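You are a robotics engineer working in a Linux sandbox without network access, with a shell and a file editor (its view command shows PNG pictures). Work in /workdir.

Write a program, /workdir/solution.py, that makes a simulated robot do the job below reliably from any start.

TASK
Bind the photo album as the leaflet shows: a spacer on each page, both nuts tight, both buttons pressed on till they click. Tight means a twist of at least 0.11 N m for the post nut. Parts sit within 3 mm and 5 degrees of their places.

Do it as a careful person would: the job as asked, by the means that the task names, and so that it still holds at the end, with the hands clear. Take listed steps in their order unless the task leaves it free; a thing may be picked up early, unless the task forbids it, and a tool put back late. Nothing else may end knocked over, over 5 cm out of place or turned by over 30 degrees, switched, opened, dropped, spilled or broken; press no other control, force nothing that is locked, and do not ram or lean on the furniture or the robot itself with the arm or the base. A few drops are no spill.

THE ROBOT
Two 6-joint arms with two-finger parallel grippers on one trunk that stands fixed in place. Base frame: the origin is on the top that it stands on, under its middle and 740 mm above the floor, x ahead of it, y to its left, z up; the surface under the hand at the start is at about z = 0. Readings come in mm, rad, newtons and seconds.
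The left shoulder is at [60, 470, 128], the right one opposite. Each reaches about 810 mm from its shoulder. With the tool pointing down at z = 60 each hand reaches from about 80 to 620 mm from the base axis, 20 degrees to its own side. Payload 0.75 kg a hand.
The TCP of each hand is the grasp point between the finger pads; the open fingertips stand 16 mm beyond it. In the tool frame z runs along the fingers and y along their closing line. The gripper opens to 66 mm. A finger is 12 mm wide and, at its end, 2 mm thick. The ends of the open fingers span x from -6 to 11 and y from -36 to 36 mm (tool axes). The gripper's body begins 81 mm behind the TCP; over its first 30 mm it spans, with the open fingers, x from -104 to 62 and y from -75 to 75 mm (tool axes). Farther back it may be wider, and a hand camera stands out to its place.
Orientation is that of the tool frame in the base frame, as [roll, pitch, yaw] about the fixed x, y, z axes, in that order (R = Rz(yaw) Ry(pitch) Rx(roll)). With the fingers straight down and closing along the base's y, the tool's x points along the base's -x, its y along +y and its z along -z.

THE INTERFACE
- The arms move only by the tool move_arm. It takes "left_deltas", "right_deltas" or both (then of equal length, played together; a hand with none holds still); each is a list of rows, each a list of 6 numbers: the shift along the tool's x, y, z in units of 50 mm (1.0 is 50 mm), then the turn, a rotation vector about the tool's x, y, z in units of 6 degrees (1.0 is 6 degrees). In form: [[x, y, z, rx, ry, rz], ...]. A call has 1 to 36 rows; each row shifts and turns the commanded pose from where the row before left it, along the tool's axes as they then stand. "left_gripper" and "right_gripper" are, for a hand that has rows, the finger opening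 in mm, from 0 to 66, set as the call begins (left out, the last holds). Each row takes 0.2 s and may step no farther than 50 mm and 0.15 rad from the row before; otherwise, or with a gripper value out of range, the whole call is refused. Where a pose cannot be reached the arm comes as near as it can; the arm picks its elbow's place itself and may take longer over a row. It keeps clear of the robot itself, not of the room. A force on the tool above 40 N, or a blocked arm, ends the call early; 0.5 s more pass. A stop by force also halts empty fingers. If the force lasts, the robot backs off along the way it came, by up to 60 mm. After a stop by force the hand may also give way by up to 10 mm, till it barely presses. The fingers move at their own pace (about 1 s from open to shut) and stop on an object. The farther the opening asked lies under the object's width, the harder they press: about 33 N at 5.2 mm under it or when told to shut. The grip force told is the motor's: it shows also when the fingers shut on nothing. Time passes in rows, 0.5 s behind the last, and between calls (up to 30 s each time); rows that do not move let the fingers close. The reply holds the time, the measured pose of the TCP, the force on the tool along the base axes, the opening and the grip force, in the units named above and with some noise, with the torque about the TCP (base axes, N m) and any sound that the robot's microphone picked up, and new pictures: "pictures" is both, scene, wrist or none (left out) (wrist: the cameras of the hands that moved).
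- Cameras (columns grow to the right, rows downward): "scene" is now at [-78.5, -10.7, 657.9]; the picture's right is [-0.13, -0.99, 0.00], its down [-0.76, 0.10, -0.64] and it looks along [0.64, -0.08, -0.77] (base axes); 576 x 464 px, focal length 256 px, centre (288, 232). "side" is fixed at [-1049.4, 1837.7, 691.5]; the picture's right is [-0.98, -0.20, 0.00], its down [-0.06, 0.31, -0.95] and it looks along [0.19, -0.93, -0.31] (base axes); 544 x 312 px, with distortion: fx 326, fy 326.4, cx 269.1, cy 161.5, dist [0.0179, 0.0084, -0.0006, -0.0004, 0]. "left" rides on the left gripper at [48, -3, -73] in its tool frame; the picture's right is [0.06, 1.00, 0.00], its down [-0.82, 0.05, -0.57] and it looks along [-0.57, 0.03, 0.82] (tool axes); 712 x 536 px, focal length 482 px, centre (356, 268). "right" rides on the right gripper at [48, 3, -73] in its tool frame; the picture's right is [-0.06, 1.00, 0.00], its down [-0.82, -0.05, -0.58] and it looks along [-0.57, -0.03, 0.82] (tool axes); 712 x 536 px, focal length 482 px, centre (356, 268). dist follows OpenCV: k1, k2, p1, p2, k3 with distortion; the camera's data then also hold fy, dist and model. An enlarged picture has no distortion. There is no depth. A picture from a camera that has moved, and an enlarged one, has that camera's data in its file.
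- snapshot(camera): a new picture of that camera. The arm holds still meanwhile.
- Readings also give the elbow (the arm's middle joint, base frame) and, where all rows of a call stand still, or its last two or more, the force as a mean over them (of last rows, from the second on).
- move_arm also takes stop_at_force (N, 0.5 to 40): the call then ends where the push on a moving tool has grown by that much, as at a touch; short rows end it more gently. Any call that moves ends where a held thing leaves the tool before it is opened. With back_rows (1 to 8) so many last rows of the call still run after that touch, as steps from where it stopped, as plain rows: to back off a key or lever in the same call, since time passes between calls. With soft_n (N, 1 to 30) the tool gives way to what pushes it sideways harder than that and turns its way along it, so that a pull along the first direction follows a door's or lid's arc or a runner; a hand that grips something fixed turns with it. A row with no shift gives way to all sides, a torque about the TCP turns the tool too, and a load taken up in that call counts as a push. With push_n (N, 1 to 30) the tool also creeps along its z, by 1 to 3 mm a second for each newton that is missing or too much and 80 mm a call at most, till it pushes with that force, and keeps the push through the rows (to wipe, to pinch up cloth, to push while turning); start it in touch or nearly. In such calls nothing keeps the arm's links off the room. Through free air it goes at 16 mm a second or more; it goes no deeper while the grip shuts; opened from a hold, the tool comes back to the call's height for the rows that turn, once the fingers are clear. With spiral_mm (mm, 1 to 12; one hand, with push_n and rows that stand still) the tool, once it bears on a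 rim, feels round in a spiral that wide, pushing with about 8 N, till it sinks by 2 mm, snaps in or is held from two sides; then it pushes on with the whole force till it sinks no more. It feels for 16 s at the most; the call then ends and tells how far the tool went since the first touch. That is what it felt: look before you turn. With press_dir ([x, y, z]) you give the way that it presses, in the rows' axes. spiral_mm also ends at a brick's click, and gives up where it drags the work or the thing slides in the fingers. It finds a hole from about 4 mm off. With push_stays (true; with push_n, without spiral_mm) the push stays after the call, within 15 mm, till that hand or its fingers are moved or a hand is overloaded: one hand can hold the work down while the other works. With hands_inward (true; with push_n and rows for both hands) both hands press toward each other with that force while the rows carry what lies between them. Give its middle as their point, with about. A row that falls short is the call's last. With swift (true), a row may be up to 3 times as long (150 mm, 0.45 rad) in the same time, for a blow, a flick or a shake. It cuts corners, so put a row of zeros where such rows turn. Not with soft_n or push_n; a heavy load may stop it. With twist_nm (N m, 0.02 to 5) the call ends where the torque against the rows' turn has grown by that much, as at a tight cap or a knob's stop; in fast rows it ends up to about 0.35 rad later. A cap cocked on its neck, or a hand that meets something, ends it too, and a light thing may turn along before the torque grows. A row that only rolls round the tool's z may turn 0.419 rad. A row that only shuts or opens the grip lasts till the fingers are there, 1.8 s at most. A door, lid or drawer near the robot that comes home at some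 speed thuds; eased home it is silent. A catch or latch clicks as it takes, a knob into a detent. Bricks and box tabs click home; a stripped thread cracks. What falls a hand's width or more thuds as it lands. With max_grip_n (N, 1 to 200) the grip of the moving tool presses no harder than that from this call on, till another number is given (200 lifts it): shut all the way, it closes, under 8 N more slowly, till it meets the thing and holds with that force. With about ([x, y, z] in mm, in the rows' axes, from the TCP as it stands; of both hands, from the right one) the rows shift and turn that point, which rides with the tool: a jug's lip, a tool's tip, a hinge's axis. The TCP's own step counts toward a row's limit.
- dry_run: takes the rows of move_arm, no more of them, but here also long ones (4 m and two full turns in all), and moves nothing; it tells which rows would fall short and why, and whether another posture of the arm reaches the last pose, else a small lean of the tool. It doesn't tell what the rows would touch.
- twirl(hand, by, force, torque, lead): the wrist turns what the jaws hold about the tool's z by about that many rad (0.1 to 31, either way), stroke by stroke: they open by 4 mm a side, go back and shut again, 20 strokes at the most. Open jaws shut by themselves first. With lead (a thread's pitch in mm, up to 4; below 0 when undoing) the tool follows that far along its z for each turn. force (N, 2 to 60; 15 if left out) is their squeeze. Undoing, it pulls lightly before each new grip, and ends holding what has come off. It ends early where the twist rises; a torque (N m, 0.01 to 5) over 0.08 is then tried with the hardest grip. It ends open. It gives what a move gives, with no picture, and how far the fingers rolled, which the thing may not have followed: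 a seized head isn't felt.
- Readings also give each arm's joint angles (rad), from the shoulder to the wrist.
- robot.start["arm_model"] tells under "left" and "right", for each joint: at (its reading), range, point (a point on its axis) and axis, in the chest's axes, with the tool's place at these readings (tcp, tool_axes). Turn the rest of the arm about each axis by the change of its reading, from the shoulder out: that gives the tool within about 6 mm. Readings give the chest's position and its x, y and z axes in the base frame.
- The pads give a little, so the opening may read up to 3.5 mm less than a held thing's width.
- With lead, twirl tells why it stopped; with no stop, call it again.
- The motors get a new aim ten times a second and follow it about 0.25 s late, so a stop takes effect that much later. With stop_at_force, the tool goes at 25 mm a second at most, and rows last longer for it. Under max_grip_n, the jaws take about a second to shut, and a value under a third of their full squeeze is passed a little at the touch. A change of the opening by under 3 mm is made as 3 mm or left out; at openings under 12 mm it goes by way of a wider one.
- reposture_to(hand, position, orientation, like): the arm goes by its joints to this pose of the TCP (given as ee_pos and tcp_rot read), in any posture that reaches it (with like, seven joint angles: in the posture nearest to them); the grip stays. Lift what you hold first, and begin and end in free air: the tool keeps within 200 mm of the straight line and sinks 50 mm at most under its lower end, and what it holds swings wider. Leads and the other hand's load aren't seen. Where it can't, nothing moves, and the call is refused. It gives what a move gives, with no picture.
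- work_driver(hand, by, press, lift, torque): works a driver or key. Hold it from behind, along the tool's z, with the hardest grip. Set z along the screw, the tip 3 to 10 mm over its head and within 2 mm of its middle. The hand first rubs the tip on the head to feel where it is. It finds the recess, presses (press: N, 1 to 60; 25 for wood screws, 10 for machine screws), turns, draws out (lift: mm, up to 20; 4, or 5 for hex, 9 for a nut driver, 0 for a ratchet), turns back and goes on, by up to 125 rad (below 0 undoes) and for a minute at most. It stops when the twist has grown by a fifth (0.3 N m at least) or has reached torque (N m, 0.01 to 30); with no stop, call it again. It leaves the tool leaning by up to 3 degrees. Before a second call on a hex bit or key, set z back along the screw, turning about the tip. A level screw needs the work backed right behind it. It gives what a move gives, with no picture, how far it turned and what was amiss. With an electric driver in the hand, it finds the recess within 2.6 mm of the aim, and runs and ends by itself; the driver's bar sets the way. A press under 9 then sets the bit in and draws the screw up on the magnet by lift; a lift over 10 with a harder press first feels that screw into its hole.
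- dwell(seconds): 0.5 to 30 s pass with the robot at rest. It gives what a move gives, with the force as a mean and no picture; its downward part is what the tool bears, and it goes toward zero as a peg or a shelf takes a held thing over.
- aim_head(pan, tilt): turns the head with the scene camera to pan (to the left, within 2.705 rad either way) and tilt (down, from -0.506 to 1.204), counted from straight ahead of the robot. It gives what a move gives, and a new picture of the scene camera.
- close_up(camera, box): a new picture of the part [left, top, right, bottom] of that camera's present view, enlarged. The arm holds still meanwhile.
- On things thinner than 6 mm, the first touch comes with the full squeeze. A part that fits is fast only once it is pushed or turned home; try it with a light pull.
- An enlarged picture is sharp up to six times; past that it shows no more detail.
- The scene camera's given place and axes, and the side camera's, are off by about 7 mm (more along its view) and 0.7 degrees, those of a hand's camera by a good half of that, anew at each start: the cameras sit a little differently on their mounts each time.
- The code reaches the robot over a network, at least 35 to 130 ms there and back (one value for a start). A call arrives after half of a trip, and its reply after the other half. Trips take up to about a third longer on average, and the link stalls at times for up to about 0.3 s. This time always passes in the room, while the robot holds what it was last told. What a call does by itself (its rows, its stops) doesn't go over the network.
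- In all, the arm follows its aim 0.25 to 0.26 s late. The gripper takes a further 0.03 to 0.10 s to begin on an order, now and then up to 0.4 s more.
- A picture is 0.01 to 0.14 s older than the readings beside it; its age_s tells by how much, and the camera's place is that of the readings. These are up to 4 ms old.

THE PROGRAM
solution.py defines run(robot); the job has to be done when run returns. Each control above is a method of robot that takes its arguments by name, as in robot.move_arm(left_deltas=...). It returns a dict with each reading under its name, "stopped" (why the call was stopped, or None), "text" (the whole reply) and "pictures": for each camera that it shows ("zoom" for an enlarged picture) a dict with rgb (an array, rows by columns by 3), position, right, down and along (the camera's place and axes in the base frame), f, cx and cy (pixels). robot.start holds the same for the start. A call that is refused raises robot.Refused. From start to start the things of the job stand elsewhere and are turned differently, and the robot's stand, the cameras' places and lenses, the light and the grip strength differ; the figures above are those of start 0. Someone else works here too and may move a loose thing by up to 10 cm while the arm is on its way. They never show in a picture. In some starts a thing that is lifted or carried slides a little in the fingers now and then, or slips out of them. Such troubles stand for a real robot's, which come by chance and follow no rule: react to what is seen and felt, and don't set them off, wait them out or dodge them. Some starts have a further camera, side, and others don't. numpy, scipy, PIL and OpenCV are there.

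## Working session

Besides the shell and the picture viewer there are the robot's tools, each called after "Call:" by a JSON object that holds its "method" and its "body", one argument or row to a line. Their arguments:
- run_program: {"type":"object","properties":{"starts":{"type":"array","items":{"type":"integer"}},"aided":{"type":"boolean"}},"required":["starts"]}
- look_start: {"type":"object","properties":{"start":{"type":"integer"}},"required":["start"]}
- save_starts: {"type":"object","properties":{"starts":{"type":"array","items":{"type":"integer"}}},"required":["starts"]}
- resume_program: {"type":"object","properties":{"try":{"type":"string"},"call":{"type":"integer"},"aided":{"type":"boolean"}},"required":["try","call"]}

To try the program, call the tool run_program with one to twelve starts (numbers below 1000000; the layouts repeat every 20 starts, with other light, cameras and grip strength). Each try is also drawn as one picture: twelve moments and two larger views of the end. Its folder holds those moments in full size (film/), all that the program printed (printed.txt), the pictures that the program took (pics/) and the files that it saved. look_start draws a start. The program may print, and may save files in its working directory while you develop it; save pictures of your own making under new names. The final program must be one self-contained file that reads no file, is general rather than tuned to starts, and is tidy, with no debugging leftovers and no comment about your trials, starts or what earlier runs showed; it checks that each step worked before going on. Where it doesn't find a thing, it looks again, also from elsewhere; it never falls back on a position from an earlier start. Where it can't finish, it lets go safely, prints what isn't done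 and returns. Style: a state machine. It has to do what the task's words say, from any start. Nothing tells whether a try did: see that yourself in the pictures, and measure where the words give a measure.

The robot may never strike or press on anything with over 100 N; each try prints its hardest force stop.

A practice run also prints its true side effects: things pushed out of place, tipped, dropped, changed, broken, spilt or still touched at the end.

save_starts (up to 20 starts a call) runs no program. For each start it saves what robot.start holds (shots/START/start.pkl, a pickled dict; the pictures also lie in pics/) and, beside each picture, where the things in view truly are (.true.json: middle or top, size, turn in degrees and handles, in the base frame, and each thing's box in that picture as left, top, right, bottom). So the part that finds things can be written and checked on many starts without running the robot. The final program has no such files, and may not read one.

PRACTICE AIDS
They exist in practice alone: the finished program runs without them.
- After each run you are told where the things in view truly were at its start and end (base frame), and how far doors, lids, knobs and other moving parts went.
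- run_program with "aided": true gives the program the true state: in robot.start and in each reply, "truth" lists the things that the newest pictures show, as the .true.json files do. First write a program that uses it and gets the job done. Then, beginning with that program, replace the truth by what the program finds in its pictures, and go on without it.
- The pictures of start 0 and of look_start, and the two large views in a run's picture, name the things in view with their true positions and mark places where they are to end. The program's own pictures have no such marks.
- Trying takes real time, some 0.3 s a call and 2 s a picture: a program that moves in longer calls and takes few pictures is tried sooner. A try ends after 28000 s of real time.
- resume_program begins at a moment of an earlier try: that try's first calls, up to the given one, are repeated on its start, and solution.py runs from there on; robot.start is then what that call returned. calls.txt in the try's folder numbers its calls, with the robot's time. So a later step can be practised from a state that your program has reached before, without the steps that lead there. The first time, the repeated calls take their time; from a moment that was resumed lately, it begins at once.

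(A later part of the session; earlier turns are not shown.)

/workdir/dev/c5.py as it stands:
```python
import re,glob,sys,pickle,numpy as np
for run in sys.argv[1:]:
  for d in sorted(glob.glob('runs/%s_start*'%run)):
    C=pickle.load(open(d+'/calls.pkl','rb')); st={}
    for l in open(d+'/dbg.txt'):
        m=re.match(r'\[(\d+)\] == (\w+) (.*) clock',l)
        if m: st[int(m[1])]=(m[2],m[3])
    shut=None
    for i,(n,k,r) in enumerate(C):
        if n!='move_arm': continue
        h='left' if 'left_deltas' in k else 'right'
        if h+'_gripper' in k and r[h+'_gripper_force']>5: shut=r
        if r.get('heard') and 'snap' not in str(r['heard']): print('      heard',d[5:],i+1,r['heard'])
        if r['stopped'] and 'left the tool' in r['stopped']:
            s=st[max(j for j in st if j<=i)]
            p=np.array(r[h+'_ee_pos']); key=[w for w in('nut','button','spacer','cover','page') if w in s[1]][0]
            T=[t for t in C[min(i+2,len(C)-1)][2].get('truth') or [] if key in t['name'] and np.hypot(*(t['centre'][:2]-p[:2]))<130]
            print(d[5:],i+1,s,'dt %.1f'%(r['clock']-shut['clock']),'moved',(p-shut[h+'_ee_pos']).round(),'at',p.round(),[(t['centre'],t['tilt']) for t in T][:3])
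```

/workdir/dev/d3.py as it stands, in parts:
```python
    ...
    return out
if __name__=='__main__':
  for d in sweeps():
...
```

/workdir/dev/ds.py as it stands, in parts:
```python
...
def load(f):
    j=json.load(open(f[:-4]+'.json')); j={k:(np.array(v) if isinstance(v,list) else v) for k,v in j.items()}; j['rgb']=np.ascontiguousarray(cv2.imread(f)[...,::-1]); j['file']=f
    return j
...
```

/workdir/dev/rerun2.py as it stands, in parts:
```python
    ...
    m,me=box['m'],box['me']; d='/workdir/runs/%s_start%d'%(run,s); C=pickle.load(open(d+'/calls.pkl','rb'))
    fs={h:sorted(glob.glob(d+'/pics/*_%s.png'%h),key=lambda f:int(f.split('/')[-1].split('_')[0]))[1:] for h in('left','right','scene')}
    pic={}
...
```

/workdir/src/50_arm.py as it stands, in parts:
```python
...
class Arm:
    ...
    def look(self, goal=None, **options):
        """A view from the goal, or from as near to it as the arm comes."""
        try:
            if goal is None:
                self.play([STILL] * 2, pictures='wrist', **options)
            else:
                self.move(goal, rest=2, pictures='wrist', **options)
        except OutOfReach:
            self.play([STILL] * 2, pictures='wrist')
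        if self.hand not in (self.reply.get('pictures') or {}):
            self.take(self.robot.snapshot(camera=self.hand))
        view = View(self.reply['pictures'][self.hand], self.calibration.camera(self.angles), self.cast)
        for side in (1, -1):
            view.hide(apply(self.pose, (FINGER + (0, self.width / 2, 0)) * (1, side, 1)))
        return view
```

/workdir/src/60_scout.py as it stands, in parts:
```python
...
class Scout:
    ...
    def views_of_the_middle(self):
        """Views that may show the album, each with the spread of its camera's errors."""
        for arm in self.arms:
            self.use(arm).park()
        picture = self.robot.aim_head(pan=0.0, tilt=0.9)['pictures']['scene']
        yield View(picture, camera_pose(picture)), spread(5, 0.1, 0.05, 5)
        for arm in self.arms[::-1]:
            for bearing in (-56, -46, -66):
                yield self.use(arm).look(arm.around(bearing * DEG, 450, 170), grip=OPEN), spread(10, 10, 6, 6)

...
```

View /workdir/runs/032_start41/film.png

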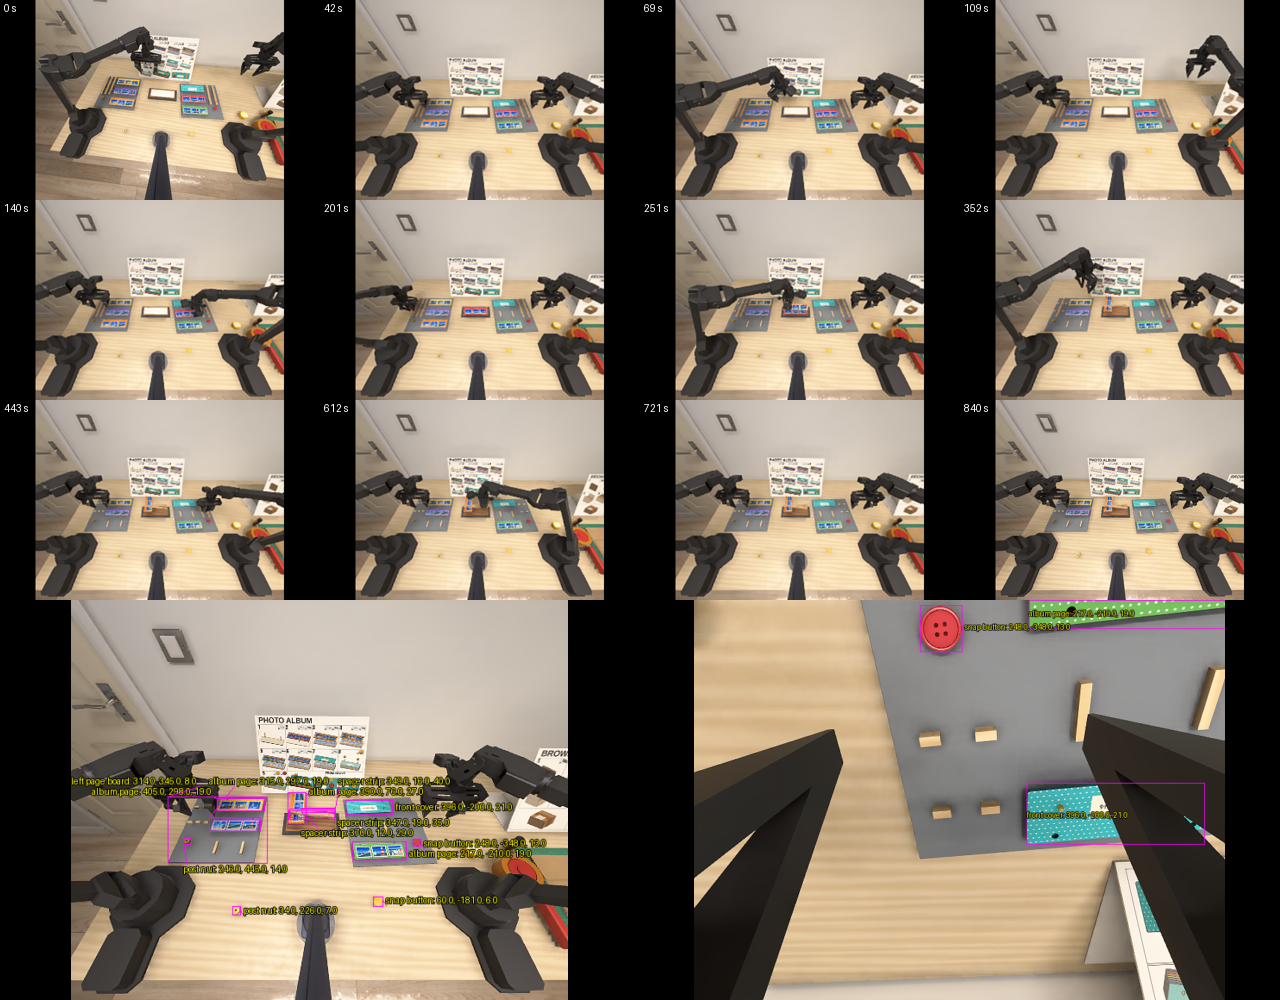

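```bash
cd /workdir; awk -F'[][]' '$2>=144 && $2<=215' runs/032_start41/dbg.txt | cut -c1-170; cat > dev/tr.py <<'E'
import pickle,sys
C=pickle.load(open('/workdir/runs/%s/calls.pkl'%sys.argv[1],'rb')); a,b=int(sys.argv[2]),int(sys.argv[3]); pat=sys.argv[4]
last=None
for i,(n,k,r) in enumerate(C[a:b],a+1):
    T=[(t['name'],t.get('centre'),t.get('turn'),t.get('tilt')) for t in r.get('truth') or [] if pat in t['name']]
    if T and T!=last: print(i,T); last=T
E
python3 dev/tr.py 032_start41 0 230 back
```

```text
[144]     sink [-0.58 -0.08  1.67] [-0.2 -1.1  3.3]
[144] lowered [-0.58 -0.08  1.67] [-0.2 -1.1  3.3]
[144]     rise from [324.21  78.34  47.4 ] 72.4 [-0.2 -1.1  3.3] [ -4.38   2.71 -15.34  -1.07  -1.6    0.03]
[145]     rise [324.16  79.32  71.82] [-0.2 -0.4 -3.7]
[145] == CHECK the orange page clock 260.9
[146] seat 0.97 200 1.0 orange [ 0.1   0.46 -0.12 -0.14 -0.04  0.2 ]
[146] == LOCATE the spacer on the orange page clock 262.3
[148] examine the spacer on the orange page [357.5 418.   19.5] -> 0.98 95 1.0 kraft [358.61 416.98  19.84] 0.45 0.09
[148] == PICK the spacer on the orange page clock 272.1
[149]     sink [-0.09 -0.53 20.27] [1.2 0.5 2.8]
[150]     sink [-0.26  0.05 13.62] [0.  0.1 2.6]
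[151]     sink [ 0.53 -0.45  7.98] [1.4 1.1 3. ]
[152]     sink [-0.28  0.04  5.11] [ 0.6 -0.2  3.1]
[153]     sink [-0.55  0.4   1.59] [-0.2  1.2  1.5]
[154]     sink [ 0.39 -0.96 -1.21] [0.1 0.1 3.2]
[154] down [ 0.39 -0.96 -1.21] [0.1 0.1 3.2]
[155] shut 13.3 18.8 [ 0.28 -0.86 -1.7 ]
[155]     rise from [310.95 415.97  27.62] 47.62 [1.9 0.3 4.2] [-7.36 -1.88 -8.69  0.44 -1.74  0.  ]
[156]     rise [311.36 416.16  50.37] [ 0.6  0.4 -5. ]
[157] == THREAD the spacer on the orange page clock 281.5
[159] held 0.88 75 0.81 [-0.16 -0.45 -8.33  0.31  8.66  0.55] 13.3 18.8
[159] == SET_DOWN the spacer on the orange page clock 286.3
[162]     sink [ 0.13 -0.2  16.09] [1.3 0.5 2.7]
[163]     sink [ 1.88 -0.85 12.18] [0.3 1.7 7.9]
[164]     sink [ 4.16 -1.32  9.21] [ 4.5 -0.5  8.9]
[165]     sink [ 2.5  -0.71  5.18] [3.7 1.1 7.5]
[166]     sink [-1.75  0.51 -0.41] [3.4 0.5 5.6]
[166] set [-1.75  0.51 -0.41] [3.4 0.5 5.6] 172.64 1.21 0.31
[166]     rise from [307.68 417.53  29.17] 59.17 [3.4 0.5 5.6] [-10.25  -2.36  -8.89   0.52  -2.    -0.09]
[167]     rise [304.06 418.7   59.5 ] [-0.7  0.1 -3.9]
[167] == LOCATE the spacer on the orange page clock 298.1
[169] examine the spacer on the orange page [358.61 416.98  19.84] -> 0.98 94 1.0 kraft [358.54 418.05  20.02] 0.45 0.14
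[169] == PICK the spacer on the orange page clock 301.0
[170]     sink [-0.48  0.64 20.1 ] [ 1.  -0.5  2.8]
[171]     sink [ 0.68  0.41 13.38] [-0.1  0.1  2.7]
[172]     sink [0.79 0.28 8.03] [0.9 0.  2.7]
[173]     sink [0.3  0.49 4.39] [1.4 1.  2.6]
[174]     sink [-0.38 -1.04  1.83] [ 0.4 -2.   2.4]
[175]     sink [-0.34 -0.84 -1.75] [ 0.2 -1.8  3. ]
[175] down [-0.34 -0.84 -1.75] [ 0.2 -1.8  3. ]
[176] shut 13.3 19.4 [-0.64 -0.69 -2.44]
[176]     rise from [310.14 417.15  27.05] 47.05 [-0.3 -0.2  4.5] [-6.51 -1.63 -8.69  0.42 -1.72  0.01]
[177]     rise [310.44 417.64  50.18] [-0.6 -1.3 -3.7]
[178] == THREAD the spacer on the orange page clock 310.4
[180] held 0.81 70 0.69 [ 0.19 -0.49 -3.99  0.62  3.77  0.34] 13.3 19.1
[181] held 0.83 71 0.62 [-0.03  0.02 -0.01 -0.73 -0.02 -0.02] 13.3 18.9
[182]     sink [-0.18  0.04 14.22] [ 4.3 -7.5 -0.1]
[183]     sink [ 0.12 -0.18 12.37] [ 3.3 -5.2  0.3]
[184]     sink [-0.24 -0.08  9.28] [ 1.4 -4.4  0.9]
[185]     sink [-0.05  0.01  8.43] [ 1.1 -2.4  1.5]
[186]     sink [ 0.53 -0.95  8.11] [ 0.4 -0.1  2.2]
[187]     sink [0.01 0.07 4.33] [0.6 0.  2.8]
[188]     sink [-0.17  0.01  1.64] [ 0.5 -0.7  1.6]
[189]     sink [-0.24 -0.48 -0.65] [ 0.3 -0.6  1.3]
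[190] held 0.91 78 0.81 [-0.04 -0.02  0.07  0.18  0.07 -0.  ] 13.3 18.4
[190]   holes [-0.24 -0.25 -5.88 -0.34 -0.23 -3.86] [ True  True] [0.2 0.5 1.9]
[190] == LOWER the spacer on the orange page clock 325.0
[191]     sink [ 0.52 -0.42  9.53] [ 0.8 -1.6  2.3]
[192]     sink [-0.05  0.2   5.55] [-0.3 -0.7  2. ]
[193]     sink [ 0.37 -0.11  4.15] [-0.1 -0.9  4.4]
[194]     sink [ 1.03 -0.51  1.86] [-0.1 -0.3  4.5]
[194] lowered [ 1.03 -0.51  1.86] [-0.1 -0.3  4.5]
[194]     rise from [347.44  79.23  51.53] 76.53 [-0.1 -0.3  4.5] [ -6.33   3.62 -18.28  -1.39  -1.85   0.13]
[195]     rise [347.21  79.62  76.93] [ 1.2  0.3 -4.8]
[195] == CHECK the spacer on the orange page clock 330.6
[196] seat 1.0 78 1.0 kraft [ 0.92  1.32  3.63 -7.85  7.18  0.63]
[196] == PUSH the spacer on the orange page clock 331.9
[198]     sink [ 0.89 -2.82 22.16] [-1.8  2.9  0.9]
[199]     sink [ 1.98 -1.52 17.2 ] [0.2 0.8 1.4]
[200]     sink [ 0.56 -0.61 10.94] [ 1.1 -0.1  2.9]
[201]     sink [-0.54 -0.46  7.37] [ 1.2 -0.8  2.8]
[202]     sink [-0.21 -1.22  6.75] [ 0.3 -0.9  5.8]
[203]     sink [-2.15 -1.33  4.87] [0.6 0.  7.6]
[204]     sink [-1.96 -1.52  4.61] [-1.6  0.3  9.1]
[204]     rise from [345.3   70.3   52.58] 77.58 [-1.6  0.3  9.1] [ -7.57   5.48 -31.06  -2.23  -3.2   -0.02]
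[205]     rise [348.14  70.43  84.25] [-0.7 -0.1 -3. ]
[205] == CHECK the spacer on the orange page clock 340.5
[206] seat 0.39 38 0.54 kraft [ 3.37  2.53 20.19 -1.44 10.59  0.56]
[207] seat 0.36 35 0.33 kraft [ 0.87 -1.03 10.28 -1.34 -2.31 -0.68]
[207] album 0.19 39 0.0 [-1.89  0.13 -0.93 -0.16 -0.02 -1.53]
[207] == LOCATE the spacer on the orange page clock 344.5
[211] examine the spacer on the orange page [366.03  38.47  19.5 ] -> 0.44 29 0.38 kraft [352.76  36.88  19.95] 23.67 -90.58
[212] examine the spacer on the orange page [457.53 177.97  19.5 ] -> 0.45 41 0.33 kraft [465.54 190.14  20.32] 6.58 -89.55
[213] examine the spacer on the orange page [366.03  11.47   5.  ] -> 0.42 40 0.67 kraft [351.22  19.93  19.63] 10.41 -89.97
[214] examine the spacer on the orange page [271.53  48.97   5.  ] -> 0.66 40 0.25 kraft [273.71  47.27  12.78] 51.05 -89.98
4 [('back cover', [325.0, 20.0, 39.0], None, 0)]
87 [('back cover', [323.0, 20.0, 41.0], None, 5)]
88 [('back cover', [321.0, 20.0, 43.0], None, 9)]
108 [('back cover', [325.0, 20.0, 39.0], None, 0)]
179 [('back cover', [392.0, 77.0, 36.0], None, 10)]
193 [('back cover', [393.0, 78.0, 37.0], None, 9)]
194 [('back cover', [393.0, 78.0, 40.0], None, 3)]
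195 [('back cover', [392.0, 78.0, 36.0], None, 10)]
202 [('back cover', [392.0, 77.0, 37.0], None, 8)]
203 [('back cover', [390.0, 77.0, 42.0], None, 1)]
204 [('back cover', [389.0, 77.0, 43.0], None, 2)]
205 [('back cover', [393.0, 77.0, 36.0], None, 10)]
```

```bash
cd /workdir; cat > dev/pc.py <<'E'
# pictures of a run by call number: pc.py RUN_startN cols scale call...
import pickle,glob,cv2,numpy as np,sys
def pics(run):
    d='/workdir/runs/'+run; C=pickle.load(open(d+'/calls.pkl','rb')); out={}
    fs={h:sorted(glob.glob(d+'/pics/*_%s.png'%h),key=lambda f:int(f.split('/')[-1].split('_')[0]))[1:] for h in('left','right','scene')}
    for i,(n,k,r) in enumerate(C):
        h='scene' if n=='aim_head' else k['camera'] if n=='snapshot' else [x[:-7] for x in k if x.endswith('_deltas')][0] if 'pictures' in k else None
        if h and fs[h]: out[i+1]=fs[h].pop(0)
    return out
if __name__=='__main__':
    P=pics(sys.argv[1]); cols=int(sys.argv[2]); k=float(sys.argv[3]); ims=[]
    for c in map(int,sys.argv[4:]):
        im=cv2.resize(cv2.imread(P[c]),None,fx=k,fy=k,interpolation=cv2.INTER_AREA); cv2.putText(im,str(c),(5,20),0,.7,(0,0,255),2); ims.append(im)
    while len(ims)%cols: ims.append(0*ims[0])
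    cv2.imwrite('/workdir/v/a.png',np.vstack([np.hstack(ims[i:i+cols]) for i in range(0,len(ims),cols)]))
E
python3 dev/pc.py 032_start41 2 0.75 86 159 180 196; python3 dev/tr.py 032_start41 80 100 spacer | cut -c1-300;  python3 dev/tr.py 032_start41 154 182 spacer | cut -c1-300; python3 dev/c5.py 032 2>&1 | tail -40
```

```text
81 [('spacer strip', [359.0, 467.0, 18.0], None, 0), ('spacer strip', [359.0, 437.0, 18.0], None, 0), ('spacer strip', [359.0, 407.0, 18.0], None, 0), ('spacer strip', [357.0, -319.0, 18.0], None, 0), ('spacer strip', [360.0, -360.0, 18.0], None, 0)]
82 [('spacer strip', [359.0, 468.0, 18.0], None, 0), ('spacer strip', [359.0, 437.0, 18.0], None, 0), ('spacer strip', [359.0, 407.0, 18.0], None, 0), ('spacer strip', [357.0, -319.0, 18.0], None, 0), ('spacer strip', [360.0, -360.0, 18.0], None, 0)]
83 [('spacer strip', [357.0, 469.0, 39.0], None, 0), ('spacer strip', [359.0, 437.0, 18.0], None, 0), ('spacer strip', [359.0, 407.0, 18.0], None, 0), ('spacer strip', [357.0, -319.0, 18.0], None, 0), ('spacer strip', [360.0, -360.0, 18.0], None, 0)]
84 [('spacer strip', [351.0, 468.0, 71.0], None, 30), ('spacer strip', [359.0, 437.0, 18.0], None, 0), ('spacer strip', [359.0, 407.0, 18.0], None, 0), ('spacer strip', [357.0, -319.0, 18.0], None, 0), ('spacer strip', [360.0, -360.0, 18.0], None, 0)]
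85 [('spacer strip', [356.0, 32.0, 67.0], None, 32), ('spacer strip', [359.0, 437.0, 18.0], None, 0), ('spacer strip', [359.0, 407.0, 18.0], None, 0), ('spacer strip', [357.0, -319.0, 18.0], None, 0), ('spacer strip', [360.0, -360.0, 18.0], None, 0)]
86 [('spacer strip', [355.0, 25.0, 57.0], None, 25), ('spacer strip', [359.0, 437.0, 18.0], None, 0), ('spacer strip', [359.0, 407.0, 18.0], None, 0), ('spacer strip', [357.0, -319.0, 18.0], None, 0), ('spacer strip', [360.0, -360.0, 18.0], None, 0)]
87 [('spacer strip', [354.0, 24.0, 64.0], None, 25), ('spacer strip', [359.0, 437.0, 18.0], None, 0), ('spacer strip', [359.0, 407.0, 18.0], None, 0), ('spacer strip', [357.0, -319.0, 18.0], None, 0), ('spacer strip', [360.0, -360.0, 18.0], None, 0)]
88 [('spacer strip', [353.0, 25.0, 68.0], None, 25), ('spacer strip', [359.0, 437.0, 18.0], None, 0), ('spacer strip', [359.0, 407.0, 18.0], None, 0), ('spacer strip', [357.0, -319.0, 18.0], None, 0), ('spacer strip', [360.0, -360.0, 18.0], None, 0)]
89 [('spacer strip', [354.0, 463.0, 74.0], None, 25), ('spacer strip', [359.0, 437.0, 18.0], None, 0), ('spacer strip', [359.0, 407.0, 18.0], None, 0), ('spacer strip', [357.0, -319.0, 18.0], None, 0), ('spacer strip', [360.0, -360.0, 18.0], None, 0)]
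90 [('spacer strip', [358.0, 466.0, 27.0], None, 12), ('spacer strip', [359.0, 437.0, 18.0], None, 0), ('spacer strip', [359.0, 407.0, 18.0], None, 0), ('spacer strip', [357.0, -319.0, 18.0], None, 0), ('spacer strip', [360.0, -360.0, 18.0], None, 0)]
91 [('spacer strip', [360.0, 468.0, 24.0], None, 9), ('spacer strip', [359.0, 437.0, 18.0], None, 0), ('spacer strip', [359.0, 407.0, 18.0], None, 0), ('spacer strip', [357.0, -319.0, 18.0], None, 0), ('spacer strip', [360.0, -360.0, 18.0], None, 0)]
92 [('spacer strip', [360.0, 469.0, 21.0], None, 5), ('spacer strip', [359.0, 437.0, 18.0], None, 0), ('spacer strip', [359.0, 407.0, 18.0], None, 0), ('spacer strip', [357.0, -319.0, 18.0], None, 0), ('spacer strip', [360.0, -360.0, 18.0], None, 0)]
93 [('spacer strip', [360.0, 469.0, 20.0], None, 3), ('spacer strip', [359.0, 437.0, 18.0], None, 0), ('spacer strip', [359.0, 407.0, 18.0], None, 0), ('spacer strip', [357.0, -319.0, 18.0], None, 0), ('spacer strip', [360.0, -360.0, 18.0], None, 0)]
94 [('spacer strip', [360.0, 468.0, 19.0], None, 1), ('spacer strip', [359.0, 437.0, 18.0], None, 0), ('spacer strip', [359.0, 407.0, 18.0], None, 0), ('spacer strip', [357.0, -319.0, 18.0], None, 0), ('spacer strip', [360.0, -360.0, 18.0], None, 0)]
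96 [('spacer strip', [360.0, 468.0, 18.0], None, 0), ('spacer strip', [359.0, 437.0, 18.0], None, 0), ('spacer strip', [359.0, 407.0, 18.0], None, 0), ('spacer strip', [357.0, -319.0, 18.0], None, 0), ('spacer strip', [360.0, -360.0, 18.0], None, 0)]
155 [('spacer strip', [348.0, 20.0, 25.0], None, 0), ('spacer strip', [359.0, 437.0, 18.0], None, 0), ('spacer strip', [359.0, 407.0, 18.0], None, 0), ('spacer strip', [357.0, -319.0, 18.0], None, 0), ('spacer strip', [360.0, -360.0, 18.0], None, 0)]
156 [('spacer strip', [348.0, 20.0, 25.0], None, 0), ('spacer strip', [359.0, 437.0, 18.0], None, 0), ('spacer strip', [360.0, 407.0, 41.0], None, 1), ('spacer strip', [357.0, -319.0, 18.0], None, 0), ('spacer strip', [360.0, -360.0, 18.0], None, 0)]
157 [('spacer strip', [348.0, 20.0, 25.0], None, 0), ('spacer strip', [359.0, 437.0, 18.0], None, 0), ('spacer strip', [358.0, 409.0, 102.0], None, 1), ('spacer strip', [357.0, -319.0, 18.0], None, 0), ('spacer strip', [360.0, -360.0, 18.0], None, 0)]
158 [('spacer strip', [348.0, 20.0, 25.0], None, 0), ('spacer strip', [359.0, 437.0, 18.0], None, 0), ('spacer strip', [347.0, 20.0, 89.0], None, 6), ('spacer strip', [357.0, -319.0, 18.0], None, 0), ('spacer strip', [360.0, -360.0, 18.0], None, 0)]
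159 [('spacer strip', [348.0, 20.0, 25.0], None, 0), ('spacer strip', [359.0, 437.0, 18.0], None, 0), ('spacer strip', [347.0, 19.0, 70.0], None, 9), ('spacer strip', [357.0, -319.0, 18.0], None, 0), ('spacer strip', [360.0, -360.0, 18.0], None, 0)]
160 [('spacer strip', [390.0, 100.0, 23.0], None, 10), ('spacer strip', [359.0, 437.0, 18.0], None, 0), ('spacer strip', [342.0, 406.0, 141.0], None, 49), ('spacer strip', [357.0, -319.0, 18.0], None, 0), ('spacer strip', [360.0, -360.0, 18.0], None, 0)]
161 [('spacer strip', [390.0, 100.0, 23.0], None, 10), ('spacer strip', [359.0, 437.0, 18.0], None, 0), ('spacer strip', [341.0, 408.0, 81.0], None, 48), ('spacer strip', [357.0, -319.0, 18.0], None, 0), ('spacer strip', [360.0, -360.0, 18.0], None, 0)]
162 [('spacer strip', [390.0, 100.0, 23.0], None, 10), ('spacer strip', [359.0, 437.0, 18.0], None, 0), ('spacer strip', [343.0, 407.0, 74.0], None, 48), ('spacer strip', [357.0, -319.0, 18.0], None, 0), ('spacer strip', [360.0, -360.0, 18.0], None, 0)]
163 [('spacer strip', [390.0, 100.0, 23.0], None, 10), ('spacer strip', [359.0, 437.0, 18.0], None, 0), ('spacer strip', [347.0, 406.0, 68.0], None, 44), ('spacer strip', [357.0, -319.0, 18.0], None, 0), ('spacer strip', [360.0, -360.0, 18.0], None, 0)]
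164 [('spacer strip', [390.0, 100.0, 23.0], None, 10), ('spacer strip', [359.0, 437.0, 18.0], None, 0), ('spacer strip', [355.0, 406.0, 58.0], None, 36), ('spacer strip', [357.0, -319.0, 18.0], None, 0), ('spacer strip', [360.0, -360.0, 18.0], None, 0)]
165 [('spacer strip', [390.0, 100.0, 23.0], None, 10), ('spacer strip', [359.0, 437.0, 18.0], None, 0), ('spacer strip', [357.0, 406.0, 49.0], None, 28), ('spacer strip', [357.0, -319.0, 18.0], None, 0), ('spacer strip', [360.0, -360.0, 18.0], None, 0)]
166 [('spacer strip', [390.0, 100.0, 23.0], None, 10), ('spacer strip', [359.0, 437.0, 18.0], None, 0), ('spacer strip', [356.0, 408.0, 36.0], None, 18), ('spacer strip', [357.0, -319.0, 18.0], None, 0), ('spacer strip', [360.0, -360.0, 18.0], None, 0)]
167 [('spacer strip', [390.0, 100.0, 23.0], None, 10), ('spacer strip', [359.0, 437.0, 18.0], None, 0), ('spacer strip', [359.0, 409.0, 18.0], None, 0), ('spacer strip', [357.0, -319.0, 18.0], None, 0), ('spacer strip', [360.0, -360.0, 18.0], None, 0)]
176 [('spacer strip', [390.0, 100.0, 23.0], None, 10), ('spacer strip', [359.0, 437.0, 18.0], None, 0), ('spacer strip', [359.0, 408.0, 18.0], None, 0), ('spacer strip', [357.0, -319.0, 18.0], None, 0), ('spacer strip', [360.0, -360.0, 18.0], None, 0)]
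177 [('spacer strip', [390.0, 100.0, 23.0], None, 10), ('spacer strip', [359.0, 437.0, 18.0], None, 0), ('spacer strip', [360.0, 409.0, 41.0], None, 0), ('spacer strip', [357.0, -319.0, 18.0], None, 0), ('spacer strip', [360.0, -360.0, 18.0], None, 0)]
178 [('spacer strip', [390.0, 100.0, 23.0], None, 10), ('spacer strip', [359.0, 437.0, 18.0], None, 0), ('spacer strip', [359.0, 410.0, 102.0], None, 1), ('spacer strip', [357.0, -319.0, 18.0], None, 0), ('spacer strip', [360.0, -360.0, 18.0], None, 0)]
179 [('spacer strip', [390.0, 100.0, 23.0], None, 10), ('spacer strip', [359.0, 437.0, 18.0], None, 0), ('spacer strip', [348.0, 22.0, 88.0], None, 5), ('spacer strip', [357.0, -319.0, 18.0], None, 0), ('spacer strip', [360.0, -360.0, 18.0], None, 0)]
180 [('spacer strip', [390.0, 100.0, 23.0], None, 10), ('spacer strip', [359.0, 437.0, 18.0], None, 0), ('spacer strip', [348.0, 19.0, 74.0], None, 4), ('spacer strip', [357.0, -319.0, 18.0], None, 0), ('spacer strip', [360.0, -360.0, 18.0], None, 0)]
181 [('spacer strip', [390.0, 100.0, 23.0], None, 10), ('spacer strip', [359.0, 437.0, 18.0], None, 0), ('spacer strip', [349.0, 20.0, 75.0], None, 0), ('spacer strip', [357.0, -319.0, 18.0], None, 0), ('spacer strip', [360.0, -360.0, 18.0], None, 0)]
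182 [('spacer strip', [390.0, 100.0, 23.0], None, 10), ('spacer strip', [359.0, 437.0, 18.0], None, 0), ('spacer strip', [347.0, 20.0, 71.0], None, 1), ('spacer strip', [357.0, -319.0, 18.0], None, 0), ('spacer strip', [360.0, -360.0, 18.0], None, 0)]
032_start34 467 ('PICK', 'the right nut') dt 3.3 moved [-2.  2. 88.] at [166. 168. 109.] [([161.0, 167.0, 7.0], 0)]
032_start36 128 ('LOWER', 'the orange page') dt 17.6 moved [ 108. -253.   20.] at [375.  17.  47.] [([376.0, -30.0, 24.0], 0), ([377.0, -32.0, 103.0], 14)]
032_start36 162 ('LOWER', 'the orange page') dt 16.7 moved [ 105. -252.   18.] at [375.  18.  46.] [([376.0, -30.0, 24.0], 0), ([377.0, -31.0, 47.0], 28)]
032_start36 226 ('LOWER', 'the yellow page') dt 16.0 moved [ -73. -252.   21.] at [374.  18.  48.] [([376.0, -30.0, 24.0], 0), ([376.0, -31.0, 29.0], 0)]
032_start37 276 ('PICK', 'the purple page') dt 3.0 moved [ 2. -0. 82.] at [361. 268. 108.] [([358.0, 231.0, 19.0], 0), ([360.0, 270.0, 8.0], 0)]
032_start38 166 ('PICK', 'the yellow page') dt 3.0 moved [-1. -1. 82.] at [447. 269. 111.] [([448.0, 233.0, 19.0], 0), ([360.0, 222.0, 19.0], 0), ([360.0, 270.0, 8.0], 0)]
032_start38 354 ('PICK', 'the front cover') dt 2.8 moved [-2.  0. 77.] at [ 448. -331.  105.] [([450.0, -286.0, 21.0], 0)]
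032_start48 83 ('PICK', 'the spacer on the red page') dt 3.1 moved [ 0.  1. 82.] at [ 353. -394.  108.] [([400.0, -349.0, 18.0], 0), ([397.0, -392.0, 18.0], 0)]
032_start48 207 ('PICK', 'the spacer on the yellow page') dt 2.1 moved [-0. -1. 23.] at [357. 373.  52.] [([405.0, 433.0, 18.0], 0), ([406.0, 403.0, 18.0], 0), ([404.0, 373.0, 18.0], 0)]
```

View /workdir/v/a.png

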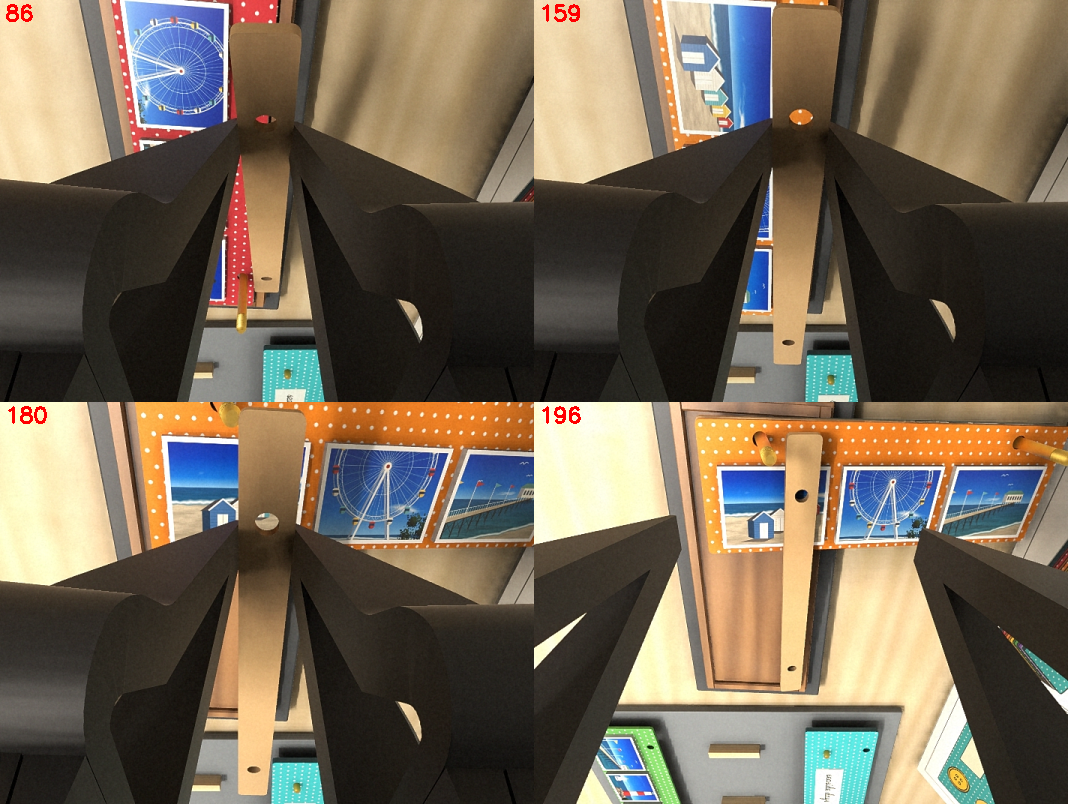

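```bash
cd /workdir; cat > dev/c6.py <<'E'
# when does the album move? (first page as the witness)
import pickle,sys,glob,re,numpy as np
for d in sorted(glob.glob('/workdir/runs/%s_start*'%sys.argv[1])):
    C=pickle.load(open(d+'/calls.pkl','rb')); st={}
    for l in open(d+'/dbg.txt'):
        g=re.match(r'\[(\d+)\] == (\w+) (.*) clock',l)
        if g: st[int(g.group(1))]=(g.group(2),g.group(3))
    last=None; out=[]
    for i,(n,k,r) in enumerate(C,1):
        T=[t for t in r.get('truth') or [] if t['name']=='back cover'] 
        if not T: T=[dict(t,centre=np.array(t['centre'])+(0,0,15)) for t in r.get('truth') or [] if t['name']=='album page' and t['centre'][2]<28 and abs(t['centre'][1])<60 and t['centre'][2]>22]
        if not T: continue
        c=(np.array(T[0]['centre']),T[0].get('tilt') or 0)
        if last is None: home=last=c
        off=abs(c[0]-home[0]).max()>2 or c[1]>=2
        if abs(c[0]-last[0]).max()>1.5 or abs(c[1]-last[1])>=2:
            s=st[max(k for k in st if k<i)]
            out.append('%d %s/%s %s t%d'%(i,s[0],s[1].replace('the ','')[:16],(c[0]-home[0]).astype(int).tolist(),c[1])); last=c
    print(d.split('/')[-1],len(out),'; '.join(out[:14]))
E
python3 dev/c6.py 032; python3 dev/c6.py 027; python3 dev/c6.py 025
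```

```text
032_start23 0 
032_start25 2 383 RUN_DOWN/left nut [2, 0, 2] t5; 384 RUN_DOWN/left nut [1, 0, 0] t0
032_start26 4 394 RUN_DOWN/left nut [1, 0, 0] t2; 395 RUN_DOWN/left nut [1, 0, 0] t0; 567 RUN_DOWN/right nut [1, 0, 0] t2; 568 RUN_DOWN/right nut [1, 0, 0] t0
032_start31 0 
032_start34 8 711 THREAD/yellow button [1, 0, 8] t2; 712 THREAD/yellow button [-3, -2, 11] t4; 713 THREAD/yellow button [0, 1, 13] t3; 714 THREAD/yellow button [1, 3, 12] t2; 715 THREAD/yellow button [1, 0, 9] t3; 716 THREAD/yellow button [0, -1, 6] t3; 717 THREAD/yellow button [1, 0, 4] t3; 718 THREAD/yellow button [-1, 0, 2] t3
032_start36 0 
032_start37 12 406 RUN_DOWN/left nut [2, 0, 1] t3; 407 RUN_DOWN/left nut [1, 0, 0] t0; 677 THREAD/yellow button [0, 0, 8] t10; 678 THREAD/yellow button [-5, -2, 11] t15; 679 THREAD/yellow button [-5, -4, 13] t16; 680 THREAD/yellow button [-5, 0, 13] t17; 681 THREAD/yellow button [-4, 2, 13] t18; 682 THREAD/yellow button [-5, 1, 11] t15; 683 THREAD/yellow button [-5, 0, 8] t12; 686 THREAD/yellow button [-4, 0, 6] t9; 689 PRESS/yellow button [-5, 0, 1] t3; 693 FINISH/ [-7, 1, 2] t3
032_start38 2 436 RUN_DOWN/left nut [1, 0, 1] t2; 437 RUN_DOWN/left nut [1, 0, 0] t0
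032_start41 9 87 RECOVER/spacer on red pa [-2, 0, 2] t5; 88 RECOVER/spacer on red pa [-4, 0, 4] t9; 89 SET_DOWN/spacer on red pa [-1, 0, 0] t0; 179 THREAD/spacer on orange [67, 57, -3] t10; 194 LOWER/spacer on orange [68, 58, 1] t3; 195 LOWER/spacer on orange [67, 58, -3] t10; 202 PUSH/spacer on orange [67, 57, -2] t8; 203 PUSH/spacer on orange [65, 57, 3] t1; 205 PUSH/spacer on orange [68, 57, -3] t10
032_start48 0 
032_start51 4 94 THREAD/spacer on red pa [1, 0, 1] t2; 98 LOWER/spacer on red pa [1, 0, 0] t0; 377 RUN_DOWN/left nut [1, 0, 1] t3; 378 RUN_DOWN/left nut [0, 0, 0] t0
032_start55 0 
027_start38 2 433 RUN_DOWN/left nut [1, 0, 1] t2; 434 RUN_DOWN/left nut [0, 0, 0] t0
027_start41 0 
027_start43 0 
027_start45 0 
027_start46 0 
027_start48 2 496 RUN_DOWN/left nut [2, 0, 2] t4; 497 RECOVER/left nut [0, 1, 0] t0
027_start51 0 
027_start53 0 
027_start54 0 
027_start56 0 
027_start57 2 174 LOWER/yellow page [1, 0, 0] t2; 176 LOWER/yellow page [1, 0, 0] t0
027_start59 0 
025_start0 0 
025_start22 0 
025_start24 0 
025_start27 5 251 RECOVER/spacer on green  [-1, 1, 1] t2; 252 SET_DOWN/spacer on green  [-1, 0, 0] t0; 591 RUN_DOWN/right nut [1, 1, 0] t1; 704 LOCATE/red button [-1, -1, 0] t0; 831 PRESS/yellow button [1, 1, 0] t0
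025_start28 0 
025_start29 0 
025_start30 0 
025_start32 0 
025_start33 0 
025_start35 8 676 THREAD/red button [1, -2, 20] t1; 677 THREAD/red button [-8, -1, 23] t3; 678 THREAD/red button [-1, -1, 19] t3; 679 THREAD/red button [1, -4, 17] t2; 680 THREAD/red button [-1, -1, 6] t3; 682 THREAD/red button [-1, -1, 3] t3; 684 THREAD/red button [0, 0, 1] t3; 711 THREAD/yellow button [1, 0, 0] t0
025_start38 0 
025_start6 0 
```

```bash
cd /workdir; awk -F'[][]' '$2>=706 && $2<=724' runs/032_start34/dbg.txt | cut -c1-170; echo; awk -F'[][]' '$2>=672 && $2<=690' runs/032_start37/dbg.txt | cut -c1-170; echo; awk -F'[][]' '$2>=671 && $2<=686' runs/025_start35/dbg.txt | cut -c1-170; python3 dev/tr.py 032_start34 707 722 button;python3 dev/tr.py 032_start37 673 690 button
```

```text
[706]     sink [ 1.01 -0.16 10.04] [0.9 1.7 2.3]
[707]     sink [ 0.13 -0.16  5.52] [ 1.3 -0.4  2.1]
[708]     sink [-0.04 -0.12  2.81] [-2.3 -1.5  3.7]
[709]     sink [0.06 0.12 2.62] [-1.  -0.2  7.9]
[710] held 1.0 30 1.0 [ 0.1   0.02  0.23  0.   -0.    0.  ] 24.8 17.2
[710]   holes [-0.04  0.22 -1.35] [False] [-1.6 -0.3  8.2]
[710] STALL
[710]     rise from [372.69 -86.15  74.26] 79.61 [-1.6 -0.3  8.2] [ -3.55   5.05 -28.54  -2.86  -2.23  -0.04]
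[711]   reply move_arm {'heard': 'snap'}
[711]     rise [372.85 -85.87  82.85] [ 0.  -0.2 -6.6]
[712] held 1.0 30 1.0 [-0.38  0.05 -1.02 -0.   -0.   -0.  ] 24.8 17.4
[713]     sink [-0.01  1.28 15.88] [-1.3 -1.1 -2.8]
[714]     sink [ 1.54  2.9  13.93] [ 2.4  4.6 -1.5]
[715]     sink [ 1.81  0.6  11.7 ] [-0.5 -0.2 -1.1]
[716]     sink [ 0.96 -0.41  8.39] [ 1.4  1.2 -0.1]
[717]     sink [ 1.09 -0.16  6.3 ] [0.5 1.6 0. ]
[718]     sink [-0.36  0.58  3.89] [1.9 0.9 0.9]
[719]     sink [-0.26  0.49  2.99] [-0.7  0.2  5.6]
[720] held 1.0 30 1.0 [-0.04  0.04 -0.12 -0.   -0.    0.  ] 24.8 17.5
[720]   holes [-0.12  0.35 -1.24] [ True] [0.9 0.3 6.9]
[720] == PRESS the yellow button clock 1188.7
[720]     rise from [372.1  -86.27  75.53] 95.53 [0.9 0.3 6.9] [ -3.42   5.07 -24.43  -2.46  -1.93  -0.06]
[721]     rise [373.89 -84.27 102.33] [-0.8  0.7 -3.4]
[721] == CHECK the yellow button clock 1191.2
[722] seat 0.9 43 1.0 yellow [ 0.51  0.01  3.88 -0.35  0.3  -0.  ]
[723] seat 0.94 45 1.0 yellow [ 0.95  0.05  4.57 -0.35  0.16  0.  ]
[723] album 0.92 99 1.0 [-1.77 -0.74  0.18 -0.97  0.12  0.23]
[723] == FINISH  clock 1196.3

[672]     sink [-1.06 -0.32  8.83] [1.  0.  2.2]
[673]     sink [0.39 0.41 5.46] [1.1 0.1 4.1]
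[674]     sink [-0.15 -0.15  2.56] [-0.1 -0.1  4. ]
[675]     sink [-0.12  0.12  2.35] [-1.  -1.1  7.7]
[676] held 1.0 30 1.0 [ 0.05  0.01  0.08  0.   -0.   -0.  ] 24.8 15.9
[676]   holes [-0.17  0.2  -1.67] [False] [ 0.  -0.8  8.7]
[676] STALL
[676]     rise from [362.12 -69.52  76.  ] 81.66 [ 0.  -0.8  8.7] [ -3.93   6.98 -29.05  -2.69  -2.59  -0.27]
[677]   reply move_arm {'heard': 'snap'}
[677]     rise [364.13 -68.89  87.67] [ 1.1  1.4 -6.2]
[678] held 0.64 23 1.0 [-2.55  0.47 -6.78  0.    0.   -0.  ] 24.8 15.4
[679] held 0.69 27 1.0 [-0.92  0.38 -2.09  0.   -0.   -0.  ] 24.8 16.1
[680]     sink [ 0.93  1.6  13.26] [ 0.   0.4 -3.2]
[681]     sink [ 2.15  3.22 13.01] [ 2.1  2.9 -1.3]
[682]     sink [0.56 1.46 9.03] [ 4.1  5.7 -0.1]
[683]     sink [-0.95 -0.18  5.94] [ 4.1  5.5 -0.5]
[684]     sink [-1.15 -0.17  5.84] [0.8 1.2 0.8]
[685]     sink [1.28 0.46 4.01] [1.  1.  0.8]
[686]     sink [1.13 0.02 1.51] [2.2 1.5 1.1]
[687]     sink [0.74 0.2  0.62] [1.  0.4 1.9]
[688] held 0.85 29 1.0 [ 2.31 -0.77  5.35  0.    0.   -0.  ] 24.8 15.8
[688]   holes [-1.87  0.99  1.67] [ True] [ 0.8 -0.2  1.4]
[688] == PRESS the yellow button clock 1172.2
[688]     rise from [359.22 -68.87  82.85] 102.85 [ 0.8 -0.2  1.4] [ -1.31   2.58 -11.03  -0.95  -0.9   -0.11]
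[689]     rise [356.86 -70.35 100.94] [ 0.7  0.7 -3.2]
[690]     rise [356.77 -70.46 104.45] [ 0.9  0.5 -3.3]
[690] == CHECK the yellow button clock 1175.0

[671]     sink [-0.22  0.96  4.12] [ 4.1 -5.5  0.8]
[672]     sink [0.17 0.36 2.78] [ 3.2 -3.9  1. ]
[673]     sink [0.09 0.43 1.99] [ 2.7 -2.9  3.5]
[674]   reply move_arm {'heard': 'snap'}
[674]     sink [0.22 0.21 0.79] [ 2.2 -2.3  5.4]
[675] held 0.83 29 1.0 [-5.56 -0.64 -8.14  0.   -0.   -0.  ] 24.6 21.5
[675]   holes [  5.89   1.04 -11.67] [False] [ 3.2 -3.1  7.2]
[675] STALL
[675]     rise from [376.78  32.29  70.35] 86.01 [ 3.2 -3.1  7.2] [ -5.68  -4.84 -27.02   2.66  -1.83  -0.25]
[676]     rise [377.96  30.56  91.31] [ 1.6 -1.1 -6.4]
[677] held 0.93 27 1.0 [ 5.33  0.65  7.5   0.   -0.    0.  ] 24.6 21.6
[678] held 0.93 27 1.0 [ 0.04 -0.04  0.06 -0.    0.    0.  ] 24.6 21.2
[679]     sink [ 1.39 -3.12 18.88] [ 0.3  0.1 -0.4]
[680]     sink [0.33 0.09 9.18] [-0.4 -1.6 -0.6]
[681]     sink [0.01 0.23 7.7 ] [ 0.  -1.2  0.6]
[682]     sink [ 0.15 -0.29  5.41] [-0.3 -0.5  0.9]
[683]     sink [0.28 0.12 3.01] [ 0. -1.  2.]
[684]     sink [1.09 0.62 2.12] [-1.2  1.   4.7]
[685]     sink [1.21 0.49 2.03] [-1.   0.2  8.9]
[686] held 0.93 27 1.0 [-0.13 -0.04 -0.31 -0.    0.   -0.  ] 24.6 22.0
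[686]   holes [ 1.53  0.63 -2.28] [ True] [-0.6  1.4  8.9]
[686] == PRESS the red button clock 1116.1
[686]     rise from [378.03  32.28  72.51] 92.51 [-0.6  1.4  8.9] [ -6.1   -4.82 -34.95   3.36  -2.34  -0.28]
708 [('snap button', [365.0, 27.0, 56.0], None, 1), ('snap button', [365.0, -89.0, 57.0], None, 1)]
709 [('snap button', [365.0, 27.0, 56.0], None, 1), ('snap button', [365.0, -88.0, 57.0], None, 0)]
711 [('snap button', [365.0, 28.0, 64.0], None, 3), ('snap button', [365.0, -88.0, 66.0], None, 3)]
712 [('snap button', [362.0, 26.0, 67.0], None, 4), ('snap button', [362.0, -90.0, 70.0], None, 4)]
713 [('snap button', [364.0, 29.0, 70.0], None, 4), ('snap button', [365.0, -87.0, 71.0], None, 4)]
714 [('snap button', [366.0, 30.0, 69.0], None, 3), ('snap button', [366.0, -86.0, 69.0], None, 3)]
715 [('snap button', [366.0, 28.0, 66.0], None, 3), ('snap button', [366.0, -88.0, 67.0], None, 3)]
716 [('snap button', [365.0, 27.0, 62.0], None, 3), ('snap button', [365.0, -89.0, 64.0], None, 3)]
717 [('snap button', [365.0, 27.0, 60.0], None, 3), ('snap button', [366.0, -89.0, 62.0], None, 3)]
718 [('snap button', [364.0, 28.0, 58.0], None, 4), ('snap button', [364.0, -88.0, 59.0], None, 4)]
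719 [('snap button', [364.0, 28.0, 58.0], None, 4), ('snap button', [364.0, -88.0, 58.0], None, 4)]
674 [('snap button', [366.0, 27.0, 56.0], None, 1), ('snap button', [366.0, -88.0, 57.0], None, 0)]
676 [('snap button', [366.0, 28.0, 56.0], None, 1), ('snap button', [366.0, -88.0, 57.0], None, 0)]
677 [('snap button', [368.0, 28.0, 64.0], None, 11), ('snap button', [367.0, -88.0, 68.0], None, 11)]
678 [('snap button', [365.0, 27.0, 66.0], None, 15), ('snap button', [363.0, -89.0, 74.0], None, 15)]
679 [('snap button', [367.0, 25.0, 67.0], None, 16), ('snap button', [364.0, -90.0, 76.0], None, 16)]
680 [('snap button', [368.0, 29.0, 68.0], None, 18), ('snap button', [363.0, -86.0, 77.0], None, 18)]
681 [('snap button', [370.0, 31.0, 68.0], None, 18), ('snap button', [363.0, -85.0, 76.0], None, 18)]
682 [('snap button', [368.0, 29.0, 66.0], None, 16), ('snap button', [362.0, -86.0, 72.0], None, 16)]
683 [('snap button', [366.0, 28.0, 65.0], None, 13), ('snap button', [361.0, -88.0, 69.0], None, 13)]
684 [('snap button', [366.0, 28.0, 64.0], None, 13), ('snap button', [361.0, -88.0, 69.0], None, 13)]
685 [('snap button', [366.0, 28.0, 64.0], None, 12), ('snap button', [363.0, -87.0, 67.0], None, 12)]
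686 [('snap button', [365.0, 28.0, 62.0], None, 10), ('snap button', [363.0, -88.0, 64.0], None, 10)]
687 [('snap button', [365.0, 28.0, 62.0], None, 9), ('snap button', [363.0, -88.0, 64.0], None, 9)]
688 [('snap button', [364.0, 28.0, 62.0], None, 9), ('snap button', [362.0, -88.0, 64.0], None, 9)]
689 [('snap button', [362.0, 28.0, 58.0], None, 4), ('snap button', [359.0, -88.0, 58.0], None, 4)]
```

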